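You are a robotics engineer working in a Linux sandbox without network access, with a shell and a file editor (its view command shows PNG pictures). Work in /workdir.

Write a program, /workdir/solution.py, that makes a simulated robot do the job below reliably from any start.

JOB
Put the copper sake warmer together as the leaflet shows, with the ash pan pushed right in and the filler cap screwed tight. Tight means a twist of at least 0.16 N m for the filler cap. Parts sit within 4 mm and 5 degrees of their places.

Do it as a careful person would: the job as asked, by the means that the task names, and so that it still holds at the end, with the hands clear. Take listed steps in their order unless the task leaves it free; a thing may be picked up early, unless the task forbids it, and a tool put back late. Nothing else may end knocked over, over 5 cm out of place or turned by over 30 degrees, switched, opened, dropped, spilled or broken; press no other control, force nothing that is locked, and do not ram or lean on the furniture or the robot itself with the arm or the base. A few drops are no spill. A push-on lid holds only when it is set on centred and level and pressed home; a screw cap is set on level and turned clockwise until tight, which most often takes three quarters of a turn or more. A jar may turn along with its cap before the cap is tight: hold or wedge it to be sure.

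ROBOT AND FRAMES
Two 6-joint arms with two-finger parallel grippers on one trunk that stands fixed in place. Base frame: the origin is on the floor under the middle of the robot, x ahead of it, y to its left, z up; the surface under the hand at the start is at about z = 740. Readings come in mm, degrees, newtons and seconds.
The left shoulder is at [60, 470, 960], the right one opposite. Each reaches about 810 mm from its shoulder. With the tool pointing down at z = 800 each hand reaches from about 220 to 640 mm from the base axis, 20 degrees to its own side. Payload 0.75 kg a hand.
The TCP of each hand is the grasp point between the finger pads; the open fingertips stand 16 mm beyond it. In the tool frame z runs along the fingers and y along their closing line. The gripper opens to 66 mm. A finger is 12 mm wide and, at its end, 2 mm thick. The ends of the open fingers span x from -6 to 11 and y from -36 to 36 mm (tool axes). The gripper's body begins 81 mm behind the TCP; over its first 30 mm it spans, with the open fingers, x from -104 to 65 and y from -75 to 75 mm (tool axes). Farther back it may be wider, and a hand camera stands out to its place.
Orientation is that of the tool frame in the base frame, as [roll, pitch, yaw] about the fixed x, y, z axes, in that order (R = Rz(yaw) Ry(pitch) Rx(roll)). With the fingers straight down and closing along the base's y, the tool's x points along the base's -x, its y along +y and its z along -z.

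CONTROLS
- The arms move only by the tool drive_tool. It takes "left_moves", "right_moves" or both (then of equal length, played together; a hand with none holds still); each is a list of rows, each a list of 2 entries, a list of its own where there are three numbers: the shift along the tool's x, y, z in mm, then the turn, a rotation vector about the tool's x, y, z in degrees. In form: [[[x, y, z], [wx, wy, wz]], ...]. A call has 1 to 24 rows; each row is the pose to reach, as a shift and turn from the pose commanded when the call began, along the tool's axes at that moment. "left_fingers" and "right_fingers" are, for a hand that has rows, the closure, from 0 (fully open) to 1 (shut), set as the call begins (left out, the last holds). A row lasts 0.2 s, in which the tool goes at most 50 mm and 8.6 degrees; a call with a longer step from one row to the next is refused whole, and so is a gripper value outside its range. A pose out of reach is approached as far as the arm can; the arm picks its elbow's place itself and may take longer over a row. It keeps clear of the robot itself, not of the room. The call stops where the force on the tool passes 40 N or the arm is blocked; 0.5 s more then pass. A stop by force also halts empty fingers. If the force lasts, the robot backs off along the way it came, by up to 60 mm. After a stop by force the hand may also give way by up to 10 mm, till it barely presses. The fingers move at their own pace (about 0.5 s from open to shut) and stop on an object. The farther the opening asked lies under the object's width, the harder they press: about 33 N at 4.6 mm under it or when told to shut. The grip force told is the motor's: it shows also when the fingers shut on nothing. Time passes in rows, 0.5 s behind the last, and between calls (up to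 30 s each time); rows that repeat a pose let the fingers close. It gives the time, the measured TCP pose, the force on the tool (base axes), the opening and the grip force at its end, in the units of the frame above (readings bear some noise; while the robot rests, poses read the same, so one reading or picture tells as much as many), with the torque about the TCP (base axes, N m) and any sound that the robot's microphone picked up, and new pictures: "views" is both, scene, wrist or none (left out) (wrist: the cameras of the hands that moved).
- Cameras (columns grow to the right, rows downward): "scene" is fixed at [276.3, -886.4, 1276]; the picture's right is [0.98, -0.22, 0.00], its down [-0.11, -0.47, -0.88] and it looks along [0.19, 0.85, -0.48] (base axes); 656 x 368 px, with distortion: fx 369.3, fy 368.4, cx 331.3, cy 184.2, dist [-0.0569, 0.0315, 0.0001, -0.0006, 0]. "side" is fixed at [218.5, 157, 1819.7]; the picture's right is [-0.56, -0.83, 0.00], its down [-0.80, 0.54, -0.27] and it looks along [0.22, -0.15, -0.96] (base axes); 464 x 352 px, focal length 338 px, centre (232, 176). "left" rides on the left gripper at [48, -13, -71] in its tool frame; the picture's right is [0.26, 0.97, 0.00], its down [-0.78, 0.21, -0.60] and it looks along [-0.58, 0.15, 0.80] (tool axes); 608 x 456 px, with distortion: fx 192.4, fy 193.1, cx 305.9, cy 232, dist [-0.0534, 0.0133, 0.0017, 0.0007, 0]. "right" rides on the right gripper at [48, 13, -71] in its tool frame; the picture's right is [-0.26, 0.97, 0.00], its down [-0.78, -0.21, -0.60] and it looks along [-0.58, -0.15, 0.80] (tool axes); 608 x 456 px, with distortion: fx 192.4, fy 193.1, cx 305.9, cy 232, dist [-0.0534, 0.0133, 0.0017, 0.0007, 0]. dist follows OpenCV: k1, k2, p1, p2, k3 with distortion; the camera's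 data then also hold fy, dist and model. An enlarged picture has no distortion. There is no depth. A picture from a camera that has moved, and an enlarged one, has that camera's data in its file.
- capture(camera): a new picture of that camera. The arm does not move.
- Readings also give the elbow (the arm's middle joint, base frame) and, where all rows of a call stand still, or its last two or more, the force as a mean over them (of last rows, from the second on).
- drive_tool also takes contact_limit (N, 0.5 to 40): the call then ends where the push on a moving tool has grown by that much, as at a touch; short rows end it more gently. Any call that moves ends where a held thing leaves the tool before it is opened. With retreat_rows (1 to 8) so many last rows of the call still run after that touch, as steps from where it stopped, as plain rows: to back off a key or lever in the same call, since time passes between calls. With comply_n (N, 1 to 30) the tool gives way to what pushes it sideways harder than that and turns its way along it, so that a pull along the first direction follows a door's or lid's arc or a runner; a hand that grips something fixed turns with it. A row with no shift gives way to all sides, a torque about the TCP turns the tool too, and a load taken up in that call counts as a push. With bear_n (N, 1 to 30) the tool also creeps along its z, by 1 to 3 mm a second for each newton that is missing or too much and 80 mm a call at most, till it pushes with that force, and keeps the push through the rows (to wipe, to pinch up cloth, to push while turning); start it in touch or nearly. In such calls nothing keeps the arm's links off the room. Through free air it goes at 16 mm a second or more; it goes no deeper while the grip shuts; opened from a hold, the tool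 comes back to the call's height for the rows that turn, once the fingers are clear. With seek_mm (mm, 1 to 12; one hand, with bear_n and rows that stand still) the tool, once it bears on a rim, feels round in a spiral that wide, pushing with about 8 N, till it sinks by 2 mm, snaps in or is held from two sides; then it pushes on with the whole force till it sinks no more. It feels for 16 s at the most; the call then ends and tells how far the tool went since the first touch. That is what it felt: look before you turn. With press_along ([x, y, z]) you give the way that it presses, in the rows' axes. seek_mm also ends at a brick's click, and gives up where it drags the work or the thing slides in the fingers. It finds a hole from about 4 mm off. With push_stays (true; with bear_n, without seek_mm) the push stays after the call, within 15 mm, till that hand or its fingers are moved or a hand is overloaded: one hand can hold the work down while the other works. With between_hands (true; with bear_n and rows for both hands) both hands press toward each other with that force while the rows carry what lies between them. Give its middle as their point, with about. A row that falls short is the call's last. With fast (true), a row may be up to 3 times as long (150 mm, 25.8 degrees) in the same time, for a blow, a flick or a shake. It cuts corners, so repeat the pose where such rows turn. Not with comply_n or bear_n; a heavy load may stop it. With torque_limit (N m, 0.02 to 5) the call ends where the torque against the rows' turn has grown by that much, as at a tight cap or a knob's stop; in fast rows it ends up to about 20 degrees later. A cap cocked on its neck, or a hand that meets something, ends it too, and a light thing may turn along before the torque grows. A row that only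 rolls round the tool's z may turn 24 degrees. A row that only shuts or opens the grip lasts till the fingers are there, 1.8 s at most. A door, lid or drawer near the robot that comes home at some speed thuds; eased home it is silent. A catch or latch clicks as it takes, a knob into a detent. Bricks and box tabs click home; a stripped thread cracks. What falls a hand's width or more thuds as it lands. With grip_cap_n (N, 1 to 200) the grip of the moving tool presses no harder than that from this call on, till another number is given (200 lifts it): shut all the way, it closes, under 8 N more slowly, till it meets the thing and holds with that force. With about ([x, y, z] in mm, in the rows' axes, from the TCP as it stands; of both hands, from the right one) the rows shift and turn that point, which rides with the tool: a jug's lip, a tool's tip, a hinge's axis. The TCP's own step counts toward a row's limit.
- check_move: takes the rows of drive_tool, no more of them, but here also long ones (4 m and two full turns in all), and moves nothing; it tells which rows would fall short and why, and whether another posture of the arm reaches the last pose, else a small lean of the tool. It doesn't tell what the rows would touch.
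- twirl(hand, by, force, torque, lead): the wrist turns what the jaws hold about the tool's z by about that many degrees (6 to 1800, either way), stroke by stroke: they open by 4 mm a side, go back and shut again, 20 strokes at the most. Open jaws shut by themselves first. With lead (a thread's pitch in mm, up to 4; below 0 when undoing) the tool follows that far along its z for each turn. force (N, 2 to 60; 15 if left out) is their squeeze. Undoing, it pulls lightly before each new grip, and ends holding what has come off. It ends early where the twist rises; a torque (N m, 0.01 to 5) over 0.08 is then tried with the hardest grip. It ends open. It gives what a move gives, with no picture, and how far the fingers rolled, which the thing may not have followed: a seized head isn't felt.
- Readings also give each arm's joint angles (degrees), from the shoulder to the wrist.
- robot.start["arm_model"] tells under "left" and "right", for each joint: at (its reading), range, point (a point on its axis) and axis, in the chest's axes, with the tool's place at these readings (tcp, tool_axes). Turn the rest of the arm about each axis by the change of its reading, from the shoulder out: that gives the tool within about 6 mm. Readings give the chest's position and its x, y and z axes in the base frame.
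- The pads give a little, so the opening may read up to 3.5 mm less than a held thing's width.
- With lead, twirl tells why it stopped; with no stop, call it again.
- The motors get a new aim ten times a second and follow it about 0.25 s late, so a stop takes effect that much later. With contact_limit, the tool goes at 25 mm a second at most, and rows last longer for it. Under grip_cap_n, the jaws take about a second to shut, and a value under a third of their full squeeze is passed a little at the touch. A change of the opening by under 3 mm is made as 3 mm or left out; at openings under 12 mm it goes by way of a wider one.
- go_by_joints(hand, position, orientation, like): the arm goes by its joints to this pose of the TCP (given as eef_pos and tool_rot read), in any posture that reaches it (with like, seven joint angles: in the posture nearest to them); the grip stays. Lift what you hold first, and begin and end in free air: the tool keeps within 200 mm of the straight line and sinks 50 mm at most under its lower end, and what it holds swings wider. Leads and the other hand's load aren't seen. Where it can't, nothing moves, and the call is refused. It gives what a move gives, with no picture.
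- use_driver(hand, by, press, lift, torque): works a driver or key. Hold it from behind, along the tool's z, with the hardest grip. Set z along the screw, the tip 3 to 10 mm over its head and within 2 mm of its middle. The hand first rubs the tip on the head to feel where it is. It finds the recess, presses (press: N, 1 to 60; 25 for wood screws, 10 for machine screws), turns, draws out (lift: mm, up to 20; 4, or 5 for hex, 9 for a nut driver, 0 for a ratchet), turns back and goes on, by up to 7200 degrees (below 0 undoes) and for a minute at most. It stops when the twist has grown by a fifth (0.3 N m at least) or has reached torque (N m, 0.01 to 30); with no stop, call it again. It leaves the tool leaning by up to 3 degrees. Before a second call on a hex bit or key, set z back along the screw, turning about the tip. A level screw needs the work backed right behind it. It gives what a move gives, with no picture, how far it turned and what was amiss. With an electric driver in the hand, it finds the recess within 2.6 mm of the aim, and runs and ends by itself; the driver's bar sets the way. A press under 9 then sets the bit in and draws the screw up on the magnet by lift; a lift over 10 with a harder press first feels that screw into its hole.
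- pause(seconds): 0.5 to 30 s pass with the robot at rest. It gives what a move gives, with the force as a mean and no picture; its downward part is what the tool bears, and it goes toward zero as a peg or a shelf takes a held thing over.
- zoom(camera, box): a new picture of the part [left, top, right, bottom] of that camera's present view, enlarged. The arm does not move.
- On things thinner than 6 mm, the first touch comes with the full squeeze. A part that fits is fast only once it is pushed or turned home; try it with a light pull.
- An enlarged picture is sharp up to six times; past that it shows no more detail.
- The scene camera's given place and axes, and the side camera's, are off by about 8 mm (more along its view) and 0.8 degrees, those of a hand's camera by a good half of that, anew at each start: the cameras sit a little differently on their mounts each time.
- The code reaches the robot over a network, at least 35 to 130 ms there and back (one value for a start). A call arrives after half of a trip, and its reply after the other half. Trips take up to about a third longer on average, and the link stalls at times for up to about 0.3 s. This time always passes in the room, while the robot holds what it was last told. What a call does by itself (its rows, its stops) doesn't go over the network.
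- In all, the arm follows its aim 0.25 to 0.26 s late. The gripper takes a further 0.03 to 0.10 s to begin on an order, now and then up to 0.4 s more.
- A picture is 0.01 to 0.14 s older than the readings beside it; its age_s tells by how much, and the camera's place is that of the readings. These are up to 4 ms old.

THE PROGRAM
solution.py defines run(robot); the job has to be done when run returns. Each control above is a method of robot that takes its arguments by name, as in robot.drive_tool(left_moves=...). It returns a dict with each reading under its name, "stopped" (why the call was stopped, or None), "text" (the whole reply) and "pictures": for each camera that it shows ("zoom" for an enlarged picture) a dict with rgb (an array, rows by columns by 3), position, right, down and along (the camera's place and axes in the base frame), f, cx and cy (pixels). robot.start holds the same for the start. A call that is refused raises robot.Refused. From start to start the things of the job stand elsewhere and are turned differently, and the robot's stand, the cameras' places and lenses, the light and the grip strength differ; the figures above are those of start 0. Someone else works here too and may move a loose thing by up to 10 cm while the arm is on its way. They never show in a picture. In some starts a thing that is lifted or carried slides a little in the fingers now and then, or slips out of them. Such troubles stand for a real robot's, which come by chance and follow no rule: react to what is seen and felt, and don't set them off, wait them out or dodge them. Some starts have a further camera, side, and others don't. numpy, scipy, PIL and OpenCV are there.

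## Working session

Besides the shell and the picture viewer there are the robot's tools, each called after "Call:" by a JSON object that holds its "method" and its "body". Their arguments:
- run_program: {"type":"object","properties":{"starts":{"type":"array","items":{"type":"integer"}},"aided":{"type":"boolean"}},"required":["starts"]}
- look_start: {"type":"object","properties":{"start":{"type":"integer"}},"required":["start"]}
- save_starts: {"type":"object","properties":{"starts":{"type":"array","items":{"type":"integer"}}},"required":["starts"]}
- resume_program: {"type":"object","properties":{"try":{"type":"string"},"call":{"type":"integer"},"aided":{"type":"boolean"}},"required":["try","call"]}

Start 0 reads:
clock: 0.0
left_eef_pos: [328.8, 128.8, 1024.0]
left_tool_rot: [179.3, -0.5, 179.7]
left_wrist_force: [0.3, -0.7, -0.1]
left_wrist_torque: [-0.01, -0.03, 0.01]
left_width: 65.9
left_grasp_force: 0.0
left_joint angles: [51.7, 15.4, 0.0, 76.4, 0.0, 89.0, 51.4]
left_elbow: [145.0, 362.0, 1232.9]
right_eef_pos: [306.6, -175.6, 1063.4]
right_tool_rot: [-179.4, -0.5, -179.8]
right_wrist_force: [0.0, 0.7, 0.9]
right_wrist_torque: [0.01, 0.03, -0.02]
right_width: 65.9
right_grasp_force: 0.1
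right_joint angles: [50.1, 5.4, 0.0, 82.7, 0.0, 92.7, 49.8]
right_elbow: [116.0, -403.1, 1253.1]
chest position: [-0.1, 0.1, 960.2]
chest axes: [[1.0, -0.0004, 0.0], [0.0004, 1.0, 0.0], [0.0, 0.0, 1.0]]
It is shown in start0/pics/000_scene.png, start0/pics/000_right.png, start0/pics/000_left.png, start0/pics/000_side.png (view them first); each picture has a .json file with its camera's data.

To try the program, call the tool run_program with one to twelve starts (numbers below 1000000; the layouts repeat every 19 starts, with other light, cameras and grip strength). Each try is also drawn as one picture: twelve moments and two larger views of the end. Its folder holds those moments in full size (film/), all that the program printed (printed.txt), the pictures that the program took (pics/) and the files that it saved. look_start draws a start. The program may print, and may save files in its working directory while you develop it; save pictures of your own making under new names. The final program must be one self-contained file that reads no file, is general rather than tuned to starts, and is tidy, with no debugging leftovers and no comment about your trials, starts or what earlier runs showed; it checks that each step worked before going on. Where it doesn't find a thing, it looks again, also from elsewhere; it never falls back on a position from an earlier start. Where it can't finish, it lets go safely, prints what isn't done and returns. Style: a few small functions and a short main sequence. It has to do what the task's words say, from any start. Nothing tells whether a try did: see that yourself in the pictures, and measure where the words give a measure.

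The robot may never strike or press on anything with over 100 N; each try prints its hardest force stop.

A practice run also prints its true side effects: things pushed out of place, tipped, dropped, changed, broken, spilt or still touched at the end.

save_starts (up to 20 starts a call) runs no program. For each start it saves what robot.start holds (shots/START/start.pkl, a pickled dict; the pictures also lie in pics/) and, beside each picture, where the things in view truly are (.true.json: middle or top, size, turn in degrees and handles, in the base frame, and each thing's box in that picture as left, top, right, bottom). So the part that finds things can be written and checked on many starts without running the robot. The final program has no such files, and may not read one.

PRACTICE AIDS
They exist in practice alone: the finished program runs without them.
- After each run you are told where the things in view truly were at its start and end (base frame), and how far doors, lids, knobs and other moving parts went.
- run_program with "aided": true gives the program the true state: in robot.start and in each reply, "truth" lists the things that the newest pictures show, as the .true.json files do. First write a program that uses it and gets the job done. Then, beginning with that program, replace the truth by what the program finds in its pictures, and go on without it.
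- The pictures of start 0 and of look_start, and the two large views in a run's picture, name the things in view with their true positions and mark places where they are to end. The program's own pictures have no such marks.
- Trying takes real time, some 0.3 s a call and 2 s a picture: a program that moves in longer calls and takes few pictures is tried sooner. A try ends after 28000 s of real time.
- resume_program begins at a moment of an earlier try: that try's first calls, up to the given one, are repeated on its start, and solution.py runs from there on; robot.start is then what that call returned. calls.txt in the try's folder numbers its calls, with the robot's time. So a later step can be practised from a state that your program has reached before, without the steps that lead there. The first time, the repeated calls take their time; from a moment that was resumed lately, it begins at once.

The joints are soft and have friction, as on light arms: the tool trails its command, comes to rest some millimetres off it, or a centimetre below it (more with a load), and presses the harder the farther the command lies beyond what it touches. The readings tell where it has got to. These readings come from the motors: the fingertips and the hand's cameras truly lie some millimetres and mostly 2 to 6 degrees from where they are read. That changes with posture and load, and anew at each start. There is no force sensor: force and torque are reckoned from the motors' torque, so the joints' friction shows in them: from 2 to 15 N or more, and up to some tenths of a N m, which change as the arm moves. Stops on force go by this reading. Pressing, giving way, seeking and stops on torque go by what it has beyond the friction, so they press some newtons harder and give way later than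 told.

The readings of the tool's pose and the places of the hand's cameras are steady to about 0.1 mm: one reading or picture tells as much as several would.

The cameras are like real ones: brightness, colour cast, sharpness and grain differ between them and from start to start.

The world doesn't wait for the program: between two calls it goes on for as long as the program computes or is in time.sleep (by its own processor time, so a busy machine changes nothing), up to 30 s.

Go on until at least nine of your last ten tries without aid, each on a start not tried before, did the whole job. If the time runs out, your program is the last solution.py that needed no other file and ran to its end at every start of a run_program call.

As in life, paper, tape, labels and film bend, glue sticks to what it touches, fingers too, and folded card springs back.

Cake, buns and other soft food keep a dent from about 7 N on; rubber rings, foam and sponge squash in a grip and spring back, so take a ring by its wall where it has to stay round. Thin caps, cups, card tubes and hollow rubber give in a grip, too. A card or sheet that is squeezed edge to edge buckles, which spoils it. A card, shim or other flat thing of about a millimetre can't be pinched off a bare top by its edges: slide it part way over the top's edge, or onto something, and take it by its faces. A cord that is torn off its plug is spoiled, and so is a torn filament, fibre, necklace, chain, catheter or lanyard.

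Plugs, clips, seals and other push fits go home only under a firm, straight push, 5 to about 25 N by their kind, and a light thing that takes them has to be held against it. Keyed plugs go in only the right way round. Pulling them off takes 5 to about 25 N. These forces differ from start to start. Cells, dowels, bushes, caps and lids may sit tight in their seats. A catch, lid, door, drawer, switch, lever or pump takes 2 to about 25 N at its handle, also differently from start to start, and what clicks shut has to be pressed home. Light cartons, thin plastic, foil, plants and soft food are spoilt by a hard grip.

```bash
cd /workdir; ls -laR . | head -50; for f in start0/pics/*.json; do echo $f; cat $f; echo; done; nproc; free -g; python3 -c "import cv2, scipy, numpy; print(cv2.__version__, scipy.__version__, numpy.__version__)"
```

```text
.:
total 16
drwxr-xr-x  4 agent agent 4096 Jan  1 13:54 .
drwxr-xr-x 22 root  root  4096 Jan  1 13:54 ..
drwxr-xr-x  2 agent agent 4096 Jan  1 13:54 pics
drwxr-xr-x  3 agent agent 4096 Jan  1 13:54 start0

./pics:
total 8
drwxr-xr-x 2 agent agent 4096 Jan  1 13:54 .
drwxr-xr-x 4 agent agent 4096 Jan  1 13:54 ..

./start0:
total 12
drwxr-xr-x 3 agent agent 4096 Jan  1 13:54 .
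drwxr-xr-x 4 agent agent 4096 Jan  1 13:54 ..
drwxr-xr-x 2 agent agent 4096 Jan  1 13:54 pics

./start0/pics:
total 1424
drwxr-xr-x 2 agent agent   4096 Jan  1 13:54 .
drwxr-xr-x 3 agent agent   4096 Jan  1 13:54 ..
-rw-r--r-- 1 agent agent    274 Jan  1  1970 000_left.json
-rw-r--r-- 1 agent agent 378935 Jan  1  1970 000_left.png
-rw-r--r-- 1 agent agent    276 Jan  1  1970 000_right.json
-rw-r--r-- 1 agent agent 368293 Jan  1  1970 000_right.png
-rw-r--r-- 1 agent agent    275 Jan  1  1970 000_scene.json
-rw-r--r-- 1 agent agent 397447 Jan  1  1970 000_scene.png
-rw-r--r-- 1 agent agent    193 Jan  1  1970 000_side.json
-rw-r--r-- 1 agent agent 279811 Jan  1  1970 000_side.png
start0/pics/000_left.json
{"position": [282.2, 116.7, 1095.9], "right": [-0.2508, 0.9679, 0.0135], "down": [0.7821, 0.1943, 0.5921], "along": [0.5705, 0.1591, -0.8057], "f": 192.4, "cx": 305.9, "cy": 232.0, "fy": 193.1, "dist": [-0.0534, 0.0133, 0.0017, 0.0007, 0], "model": "radial", "age_s": 0.126}
start0/pics/000_right.json
{"position": [259.6, -161.9, 1134.3], "right": [0.2535, 0.9672, -0.0128], "down": [0.7815, -0.197, 0.5921], "along": [0.5701, -0.1602, -0.8058], "f": 192.4, "cx": 305.9, "cy": 232.0, "fy": 193.1, "dist": [-0.0534, 0.0133, 0.0017, 0.0007, 0], "model": "radial", "age_s": 0.108}
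start0/pics/000_scene.json
{"position": [276.3, -886.4, 1276.0], "right": [0.9754, -0.2204, 0.0], "down": [-0.1066, -0.4715, -0.8754], "along": [0.193, 0.8539, -0.4834], "f": 369.3, "cx": 331.3, "cy": 184.2, "fy": 368.4, "dist": [-0.0569, 0.0315, 0.0001, -0.0006, 0], "model": "radial", "age_s": 0.118}
start0/pics/000_side.json
{"position": [218.5, 157.0, 1819.7], "right": [-0.5595, -0.8288, 0.0], "down": [-0.799, 0.5393, -0.266], "along": [0.2205, -0.1488, -0.964], "f": 338.1, "cx": 232.0, "cy": 176.0, "age_s": 0.11}
2
               total        used        free      shared  buff/cache   available
Mem:               3           0           3           0           0           3
Swap:              0           0           0
4.12.0 1.16.1 2.3.5
```

View /workdir/start0/pics/000_scene.png

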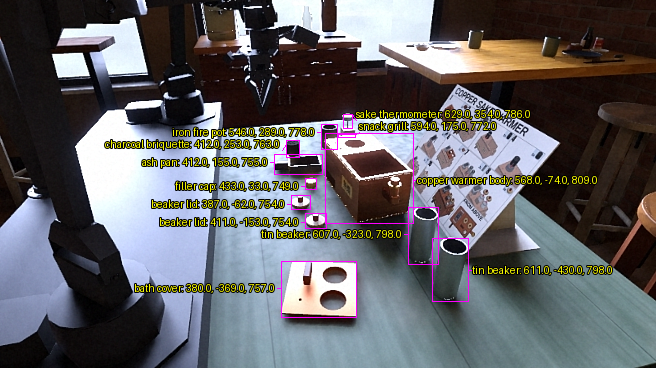

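View /workdir/start0/pics/000_right.png

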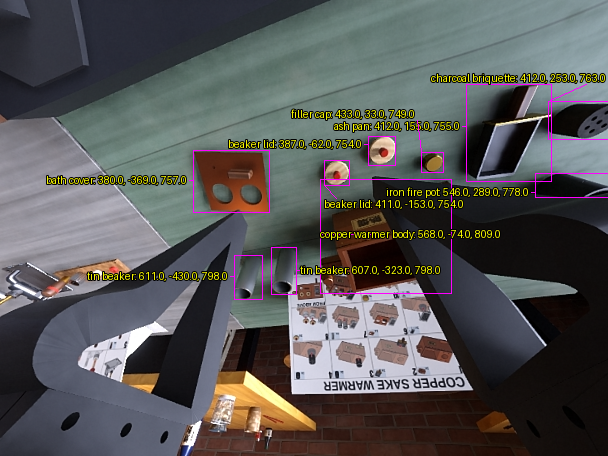

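View /workdir/start0/pics/000_left.png

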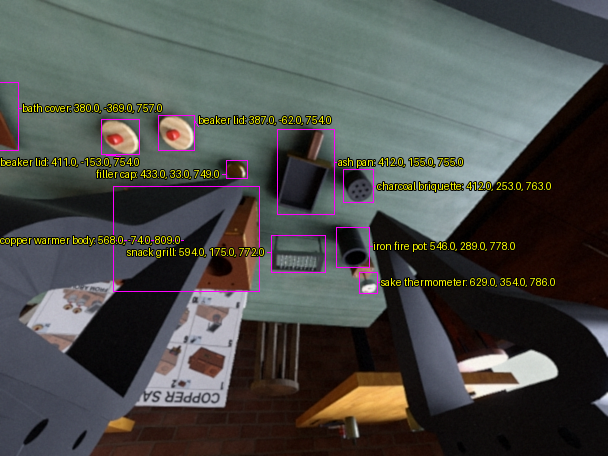

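View /workdir/start0/pics/000_side.png

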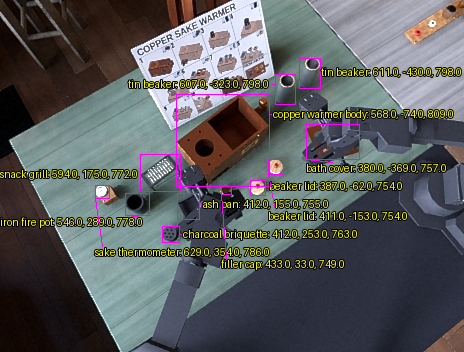

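Call:
{"method": "save_starts", "body": {"starts": [0,1,2,3,4,5,6,7,8,9,10,11,12,13,14,15,16,17,18]}}

```text
shots/0: start.pkl, pics/000_scene.true.json, pics/000_right.true.json, pics/000_left.true.json, pics/000_side.true.json
shots/1: start.pkl, pics/000_scene.true.json, pics/000_right.true.json, pics/000_left.true.json, pics/000_side.true.json
shots/2: start.pkl, pics/000_scene.true.json, pics/000_right.true.json, pics/000_left.true.json, pics/000_side.true.json
shots/3: start.pkl, pics/000_scene.true.json, pics/000_right.true.json, pics/000_left.true.json, pics/000_side.true.json
shots/4: start.pkl, pics/000_scene.true.json, pics/000_right.true.json, pics/000_left.true.json, pics/000_side.true.json
shots/5: start.pkl, pics/000_scene.true.json, pics/000_right.true.json, pics/000_left.true.json, pics/000_side.true.json
shots/6: start.pkl, pics/000_scene.true.json, pics/000_right.true.json, pics/000_left.true.json, pics/000_side.true.json
shots/7: start.pkl, pics/000_scene.true.json, pics/000_right.true.json, pics/000_left.true.json, pics/000_side.true.json
shots/8: start.pkl, pics/000_scene.true.json, pics/000_right.true.json, pics/000_left.true.json, pics/000_side.true.json
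shots/9: start.pkl, pics/000_scene.true.json, pics/000_right.true.json, pics/000_left.true.json, pics/000_side.true.json
shots/10: start.pkl, pics/000_scene.true.json, pics/000_right.true.json, pics/000_left.true.json, pics/000_side.true.json
shots/11: start.pkl, pics/000_scene.true.json, pics/000_right.true.json, pics/000_left.true.json, pics/000_side.true.json
shots/12: start.pkl, pics/000_scene.true.json, pics/000_right.true.json, pics/000_left.true.json, pics/000_side.true.json
shots/13: start.pkl, pics/000_scene.true.json, pics/000_right.true.json, pics/000_left.true.json, pics/000_side.true.json
shots/14: start.pkl, pics/000_scene.true.json, pics/000_right.true.json, pics/000_left.true.json, pics/000_side.true.json
shots/15: start.pkl, pics/000_scene.true.json, pics/000_right.true.json, pics/000_left.true.json, pics/000_side.true.json
shots/16: start.pkl, pics/000_scene.true.json, pics/000_right.true.json, pics/000_left.true.json, pics/000_side.true.json
shots/17: start.pkl, pics/000_scene.true.json, pics/000_right.true.json, pics/000_left.true.json, pics/000_side.true.json
shots/18: start.pkl, pics/000_scene.true.json, pics/000_right.true.json, pics/000_left.true.json, pics/000_side.true.json
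```

```bash
cd /workdir; cat > solution.py <<'E'
import cv2, numpy as np
def run(robot):
    print({k:(v if k!='pictures' else list(v)) for k,v in robot.start.items()})
    print([m for m in dir(robot) if not m.startswith('_')])
    def z(n,cam,box):
        r=robot.zoom(camera=cam,box=box)
        p=r['pictures']['zoom']
        print(n,p['rgb'].shape,{k:v for k,v in p.items() if k!='rgb'}, r['text'])
        cv2.imwrite(n+'.png',p['rgb'][:,:,::-1])
    z('z1','right',[285,270,480,400])
    z('z2','scene',[400,80,570,250])
    z('z3','side',[125,0,285,135])
    z('z4','scene',[265,105,425,240])
    z('z5','side',[85,90,305,250])
E
```

```text
(no output)
```

Call:
{"method": "run_program", "body": {"starts": [0], "aided": true}}

```text
start 0: the program ran to its end; ended at 1 s after 5 calls; force stops 0; side effects: none; picture: runs/002_start0/film.png
truly, at the start (base frame, mm): copper warmer body middle [568.0, -74.0, 809.0], turned -84.0 degrees; ash pan middle [412.0, 155.0, 755.0], turned -95.0 degrees; iron fire pot middle [546.0, 289.0, 778.0], turned -104.0 degrees; charcoal briquette middle [412.0, 253.0, 763.0], turned -69.0 degrees; snack grill middle [594.0, 175.0, 772.0], turned 5.0 degrees; bath cover middle [380.0, -369.0, 757.0], turned -106.0 degrees; tin beaker middle [607.0, -323.0, 798.0], turned -64.0 degrees; beaker lid middle [387.0, -62.0, 754.0], turned -103.0 degrees; tin beaker middle [611.0, -430.0, 798.0], turned -95.0 degrees; beaker lid middle [411.0, -153.0, 754.0], turned -59.0 degrees; sake thermometer middle [629.0, 354.0, 786.0], turned -90.0 degrees; filler cap middle [433.0, 33.0, 749.0], turned -89.0 degrees
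truly, at the end (base frame, mm): copper warmer body middle [568.0, -74.0, 809.0], turned -84.0 degrees; ash pan middle [412.0, 155.0, 755.0], turned -95.0 degrees; iron fire pot middle [546.0, 289.0, 778.0], turned -104.0 degrees; charcoal briquette middle [412.0, 253.0, 763.0], turned -69.0 degrees; snack grill middle [594.0, 175.0, 772.0], turned 5.0 degrees; bath cover middle [380.0, -369.0, 757.0], turned -106.0 degrees; tin beaker middle [607.0, -323.0, 798.0], turned -64.0 degrees; beaker lid middle [387.0, -62.0, 754.0], turned -103.0 degrees; tin beaker middle [611.0, -430.0, 798.0], turned -95.0 degrees; beaker lid middle [411.0, -153.0, 754.0], turned -59.0 degrees; sake thermometer middle [629.0, 354.0, 786.0], turned -90.0 degrees; filler cap middle [433.0, 33.0, 749.0], turned -89.0 degrees
6193, 0.0], [-0.619, 0.7848, 0.0319], [0.7852, 0.6193, -0.0003], [0.0095, -0.0115, 0.9999]], 'slides': [False, False, False, False, False, False, False], 'tcp': [328.7, 129.3, 64.1], 'tool_axes': [[-1.0, 0.0048, 0.0087], [0.0049, 0.9999, 0.0115], [-0.0087, 0.0115, -0.9999]]}, 'right': {'at': [50.06, 5.37, 0.0, 82.73, 0.01, 92.75, 49.83], 'range': [[-175.0, 175.0], [-104.0, 70.0], [0.0, 0.0], [2.0, 178.0], [-175.0, 175.0], [-105.0, 126.0], [-175.0, 175.0]], 'point': [[60.0, -470.0, -48.1], [60.0, -470.0, 0.0], [60.0, -470.0, 0.0], [116.1, -403.0, 293.1], [244.4, -249.8, 299.8], [308.6, -173.2, 303.1], [307.6, -174.3, 198.4]], 'axis': [[0.0, 0.0, 1.0], [-0.7667, 0.642, 0.0], [0.0, 0.0, 0.0], [-0.7667, 0.642, 0.0], [0.6417, 0.7662, 0.0332], [-0.7667, 0.642, 0.0001], [-0.0095, -0.0112, -0.9999]], 'slides': [False, False, False, False, False, False, False], 'tcp': [306.8, -175.4, 103.4], 'tool_axes': [[-1.0, -0.0031, 0.0087], [-0.0032, 0.9999, -0.0112], [-0.0087, -0.0112, -0.9999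]]}}}
['Refused', 'start']
z1 (454, 608, 3) {'position': array([ 259.7, -161.8, 1134.3]), 'right': array([ 0.2531,  0.9673, -0.0128]), 'down': array([ 0.7815, -0.1966,  0.5921]), 'along': array([ 0.5702, -0.1599, -0.8058]), 'f': 572.2, 'cx': 64.5, 'cy': -90.1, 'age_s': 0.128} 2.97 times; it has an f, cx and cy of its own
z2 (373, 656, 3) {'position': array([ 276.3, -886.4, 1276. ]), 'right': array([ 0.9754, -0.2204,  0.    ]), 'down': array([-0.1066, -0.4715, -0.8754]), 'along': array([ 0.193 ,  0.8539, -0.4834]), 'f': 790.8, 'cx': -7.3, 'cy': 228.7, 'age_s': 0.121} 2.14 times; it has an f, cx and cy of its own
z3 (352, 464, 3) {'position': array([ 218.5,  157. , 1819.7]), 'right': array([-0.5595, -0.8288,  0.    ]), 'down': array([-0.799 ,  0.5393, -0.266 ]), 'along': array([ 0.2205, -0.1488, -0.964 ]), 'f': 881.6, 'cx': 302.4, 'cy': 458.9, 'age_s': 0.121} 2.61 times; it has an f, cx and cy of its own
z4 (373, 656, 3) {'position': array([ 276.3, -886.4, 1276. ]), 'right': array([ 0.9754, -0.2204,  0.    ]), 'down': array([-0.1066, -0.4715, -0.8754]), 'along': array([ 0.193 ,  0.8539, -0.4834]), 'f': 1011.8, 'cx': 289.8, 'cy': 218.9, 'age_s': 0.111} 2.74 times; it has an f, cx and cy of its own
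z5 (352, 464, 3) {'position': array([ 218.5,  157. , 1819.7]), 'right': array([-0.5595, -0.8288,  0.    ]), 'down': array([-0.799 ,  0.5393, -0.266 ]), 'along': array([ 0.2205, -0.1488, -0.964 ]), 'f': 713.1, 'cx': 310.0, 'cy': 188.7, 'age_s': 0.111} 2.11 times; it has an f, cx and cy of its own
```

```bash
cd /workdir; ls -R runs | head -60; cat runs/002_start0/printed.txt | head -c 9000; echo; cat shots/0/pics/000_scene.true.json; ls shots/0 shots/0/pics
```

```text
runs:
002_start0

runs/002_start0:
calls.txt
film
film.png
pics
printed.txt
solution.py
z1.png
z2.png
z3.png
z4.png
z5.png

runs/002_start0/film:
00_0s.png
01_0s.png
02_0s.png
03_0s.png
04_0s.png
05_0s.png
06_1s.png
07_1s.png
08_1s.png
09_1s.png
10_1s.png
11_1s.png

runs/002_start0/pics:
000_left.json
000_left.png
000_right.json
000_right.png
000_scene.json
000_scene.png
000_side.json
000_side.png
001_zoom.json
001_zoom.png
002_zoom.json
002_zoom.png
003_zoom.json
003_zoom.png
004_zoom.json
004_zoom.png
005_zoom.json
005_zoom.png
{'stopped': None, 'text': 'clock: 0.0\nleft_eef_pos: [328.8, 128.8, 1024.0]\nleft_tool_rot: [179.3, -0.5, 179.7]\nleft_wrist_force: [0.3, -0.7, -0.1]\nleft_wrist_torque: [-0.01, -0.03, 0.01]\nleft_width: 65.9\nleft_grasp_force: 0.0\nleft_joint angles: [51.7, 15.4, 0.0, 76.4, 0.0, 89.0, 51.4]\nleft_elbow: [145.0, 362.0, 1232.9]\nright_eef_pos: [306.6, -175.6, 1063.4]\nright_tool_rot: [-179.4, -0.5, -179.8]\nright_wrist_force: [0.0, 0.7, 0.9]\nright_wrist_torque: [0.01, 0.03, -0.02]\nright_width: 65.9\nright_grasp_force: 0.1\nright_joint angles: [50.1, 5.4, 0.0, 82.7, 0.0, 92.7, 49.8]\nright_elbow: [116.0, -403.1, 1253.1]\nchest position: [-0.1, 0.1, 960.2]\nchest axes: [[1.0, -0.0004, 0.0], [0.0004, 1.0, 0.0], [0.0, 0.0, 1.0]]', 'clock': 0.0, 'left_eef_pos': [328.8, 128.8, 1024.0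], 'left_tool_rot': [179.3, -0.5, 179.7], 'left_wrist_force': [0.3, -0.7, -0.1], 'left_wrist_torque': [-0.01, -0.03, 0.01], 'left_width': 65.9, 'left_grasp_force': 0.0, 'left_joint angles': [51.7, 15.4, 0.0, 76.4, 0.0, 89.0, 51.4], 'left_elbow': [145.0, 362.0, 1232.9], 'right_eef_pos': [306.6, -175.6, 1063.4], 'right_tool_rot': [-179.4, -0.5, -179.8], 'right_wrist_force': [0.0, 0.7, 0.9], 'right_wrist_torque': [0.01, 0.03, -0.02], 'right_width': 65.9, 'right_grasp_force': 0.1, 'right_joint angles': [50.1, 5.4, 0.0, 82.7, 0.0, 92.7, 49.8], 'right_elbow': [116.0, -403.1, 1253.1], 'chest position': [-0.1, 0.1, 960.2], 'chest axes': [[1.0, -0.0004, 0.0], [0.0004, 1.0, 0.0], [0.0, 0.0, 1.0]], 'truth': [{'name': 'copper warmer body', 'centre': [568.0, -74.0, 809.0], 'size': [305.0, 140.0, 138.0], 'yaw': -84.0, 'tilt': 0, 'foot_top_z': [740.0, 878.0]}, {'name': 'ash pan', 'centre': [412.0, 155.0, 755.0], 'size': [80.0, 147.0, 31.0], 'yaw': -95.0, 'tilt': 0, 'foot_top_z': [740.0, 771.0]}, {'name': 'iron fire pot', 'centre': [546.0, 289.0, 778.0], 'size': [56.0, 56.0, 76.0], 'yaw': -104.0, 'tilt': 0, 'foot_top_z': [740.0, 816.0]}, {'name': 'charcoal briquette', 'centre': [412.0, 253.0, 763.0], 'size': [44.0, 44.0, 46.0], 'yaw': -69.0, 'tilt': 0, 'foot_top_z': [740.0, 786.0]}, {'name': 'snack grill', 'centre': [594.0, 175.0, 772.0], 'size': [54.0, 112.0, 64.0], 'yaw': 5.0, 'tilt': 0, 'foot_top_z': [740.0, 804.0]}, {'name': 'bath cover', 'centre': [380.0, -369.0, 757.0], 'size': [138.0, 134.0, 34.0], 'yaw': -106.0, 'tilt': 0, 'foot_top_z': [740.0, 774.0]}, {'name': 'tin beaker', 'centre': [607.0, -323.0, 798.0], 'size': [48.0, 48.0, 116.0], 'yaw': -64.0, 'tilt': 0, 'foot_top_z': [740.0, 856.0]}, {'name': 'beaker lid', 'centre': [387.0, -62.0, 754.0], 'size': [50.0, 50.0, 29.0], 'yaw':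 -103.0, 'tilt': 0, 'foot_top_z': [740.0, 769.0]}, {'name': 'tin beaker', 'centre': [611.0, -430.0, 798.0], 'size': [48.0, 48.0, 116.0], 'yaw': -95.0, 'tilt': 0, 'foot_top_z': [740.0, 856.0]}, {'name': 'beaker lid', 'centre': [411.0, -153.0, 754.0], 'size': [50.0, 50.0, 29.0], 'yaw': -59.0, 'tilt': 0, 'foot_top_z': [740.0, 769.0]}, {'name': 'sake thermometer', 'centre': [629.0, 354.0, 786.0], 'size': [36.0, 36.0, 84.0], 'yaw': -90.0, 'tilt': 2, 'foot_top_z': [743.0, 829.0]}, {'name': 'filler cap', 'centre': [433.0, 33.0, 749.0], 'size': [32.0, 32.0, 19.0], 'yaw': -89.0, 'tilt': 0, 'foot_top_z': [740.0, 759.0]}], 'pictures': ['scene', 'right', 'left', 'side'], 'arm_model': {'left': {'at': [51.74, 15.39, 0.0, 76.44, 0.02, 89.02, 51.41], 'range': [[-175.0, 175.0], [-104.0, 70.0], [0.0, 0.0], [2.0, 178.0], [-175.0, 175.0], [-105.0, 126.0], [-175.0, 175.0]], 'point': [[60.0, 470.0, -48.0], [60.0, 470.0, 0.0], [60.0, 470.0, 0.0], [144.9, 362.4, 273.4], [268.7, 205.4, 267.1], [330.5, 127.0, 263.9], [329.6, 128.2, 159.1]], 'axis': [[0.0, 0.0, -1.0], [0.7852, 0.6193, 0.0], [0.0, 0.0, 0.0], [0.7852, 0.6193, 0.0], [-0.619, 0.7848, 0.0319], [0.7852, 0.6193, -0.0003], [0.0095, -0.0115, 0.9999]], 'slides': [False, False, False, False, False, False, False], 'tcp': [328.7, 129.3, 64.1], 'tool_axes': [[-1.0, 0.0048, 0.0087], [0.0049, 0.9999, 0.0115], [-0.0087, 0.0115, -0.9999]]}, 'right': {'at': [50.06, 5.37, 0.0, 82.73, 0.01, 92.75, 49.83], 'range': [[-175.0, 175.0], [-104.0, 70.0], [0.0, 0.0], [2.0, 178.0], [-175.0, 175.0], [-105.0, 126.0], [-175.0, 175.0]], 'point': [[60.0, -470.0, -48.1], [60.0, -470.0, 0.0], [60.0, -470.0, 0.0], [116.1, -403.0, 293.1], [244.4, -249.8, 299.8], [308.6, -173.2, 303.1], [307.6, -174.3, 198.4]], 'axis': [[0.0, 0.0, 1.0], [-0.7667, 0.642, 0.0], [0.0, 0.0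, 0.0], [-0.7667, 0.642, 0.0], [0.6417, 0.7662, 0.0332], [-0.7667, 0.642, 0.0001], [-0.0095, -0.0112, -0.9999]], 'slides': [False, False, False, False, False, False, False], 'tcp': [306.8, -175.4, 103.4], 'tool_axes': [[-1.0, -0.0031, 0.0087], [-0.0032, 0.9999, -0.0112], [-0.0087, -0.0112, -0.9999]]}}}
['Refused', 'start']
z1 (454, 608, 3) {'position': array([ 259.7, -161.8, 1134.3]), 'right': array([ 0.2531,  0.9673, -0.0128]), 'down': array([ 0.7815, -0.1966,  0.5921]), 'along': array([ 0.5702, -0.1599, -0.8058]), 'f': 572.2, 'cx': 64.5, 'cy': -90.1, 'age_s': 0.128} 2.97 times; it has an f, cx and cy of its own
z2 (373, 656, 3) {'position': array([ 276.3, -886.4, 1276. ]), 'right': array([ 0.9754, -0.2204,  0.    ]), 'down': array([-0.1066, -0.4715, -0.8754]), 'along': array([ 0.193 ,  0.8539, -0.4834]), 'f': 790.8, 'cx': -7.3, 'cy': 228.7, 'age_s': 0.121} 2.14 times; it has an f, cx and cy of its own
z3 (352, 464, 3) {'position': array([ 218.5,  157. , 1819.7]), 'right': array([-0.5595, -0.8288,  0.    ]), 'down': array([-0.799 ,  0.5393, -0.266 ]), 'along': array([ 0.2205, -0.1488, -0.964 ]), 'f': 881.6, 'cx': 302.4, 'cy': 458.9, 'age_s': 0.121} 2.61 times; it has an f, cx and cy of its own
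z4 (373, 656, 3) {'position': array([ 276.3, -886.4, 1276. ]), 'right': array([ 0.9754, -0.2204,  0.    ]), 'down': array([-0.1066, -0.4715, -0.8754]), 'along': array([ 0.193 ,  0.8539, -0.4834]), 'f': 1011.8, 'cx': 289.8, 'cy': 218.9, 'age_s': 0.111} 2.74 times; it has an f, cx and cy of its own
z5 (352, 464, 3) {'position': array([ 218.5,  157. , 1819.7]), 'right': array([-0.5595, -0.8288,  0.    ]), 'down': array([-0.799 ,  0.5393, -0.266 ]), 'along': array([ 0.2205, -0.1488, -0.964 ]), 'f': 713.1, 'cx': 310.0, 'cy': 188.7, 'age_s': 0.111} 2.11 times; it has an f, cx and cy of its own

{"time_s": 0.0, "things": [{"name": "copper warmer body", "centre": [568.0, -74.0, 809.0], "size": [305.0, 140.0, 138.0], "yaw": -84.0, "tilt": 0, "foot_top_z": [740.0, 878.0], "box": [325, 133, 413, 223]}, {"name": "ash pan", "centre": [412.0, 155.0, 755.0], "size": [80.0, 147.0, 31.0], "yaw": -95.0, "tilt": 0, "foot_top_z": [740.0, 771.0], "box": [274, 154, 322, 174]}, {"name": "iron fire pot", "centre": [546.0, 289.0, 778.0], "size": [56.0, 56.0, 76.0], "yaw": -104.0, "tilt": 0, "foot_top_z": [740.0, 816.0], "box": [321, 124, 337, 149]}, {"name": "charcoal briquette", "centre": [412.0, 253.0, 763.0], "size": [44.0, 44.0, 46.0], "yaw": -69.0, "tilt": 0, "foot_top_z": [740.0, 786.0], "box": [286, 140, 299, 157]}, {"name": "snack grill", "centre": [594.0, 175.0, 772.0], "size": [54.0, 112.0, 64.0], "yaw": 5.0, "tilt": 0, "foot_top_z": [740.0, 804.0], "box": [338, 134, 355, 137]}, {"name": "bath cover", "centre": [380.0, -369.0, 757.0], "size": [138.0, 134.0, 34.0], "yaw": -106.0, "tilt": 0, "foot_top_z": [740.0, 774.0], "box": [281, 261, 356, 317]}, {"name": "tin beaker", "centre": [607.0, -323.0, 798.0], "size": [48.0, 48.0, 116.0], "yaw": -64.0, "tilt": 0, "foot_top_z": [740.0, 856.0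], "box": [408, 207, 438, 264]}, {"name": "beaker lid", "centre": [387.0, -62.0, 754.0], "size": [50.0, 50.0, 29.0], "yaw": -103.0, "tilt": 0, "foot_top_z": [740.0, 769.0], "box": [291, 195, 310, 209]}, {"name": "tin beaker", "centre": [611.0, -430.0, 798.0], "size": [48.0, 48.0, 116.0], "yaw": -95.0, "tilt": 0, "foot_top_z": [740.0, 856.0], "box": [432, 238, 468, 301]}, {"name": "beaker lid", "centre": [411.0, -153.0, 754.0], "size": [50.0, 50.0, 29.0], "yaw": -59.0, "tilt": 0, "foot_top_z": [740.0, 769.0], "box": [305, 213, 326, 228]}, {"name": "sake thermometer", "centre": [629.0, 354.0, 786.0], "size": [36.0, 36.0, 84.0], "yaw": -90.0, "tilt": 2, "foot_top_z": [743.0, 829.0], "box": [343, 114, 352, 128]}, {"name": "filler cap", "centre": [433.0, 33.0, 749.0], "size": [32.0, 32.0, 19.0], "yaw": -89.0, "tilt": 0, "foot_top_z": [740.0, 759.0], "box": [305, 178, 316, 189]}]}shots/0:
pics
start.pkl

shots/0/pics:
000_left.json
000_left.png
000_left.true.json
000_right.json
000_right.png
000_right.true.json
000_scene.json
000_scene.png
000_scene.true.json
000_side.json
000_side.png
000_side.true.json
```

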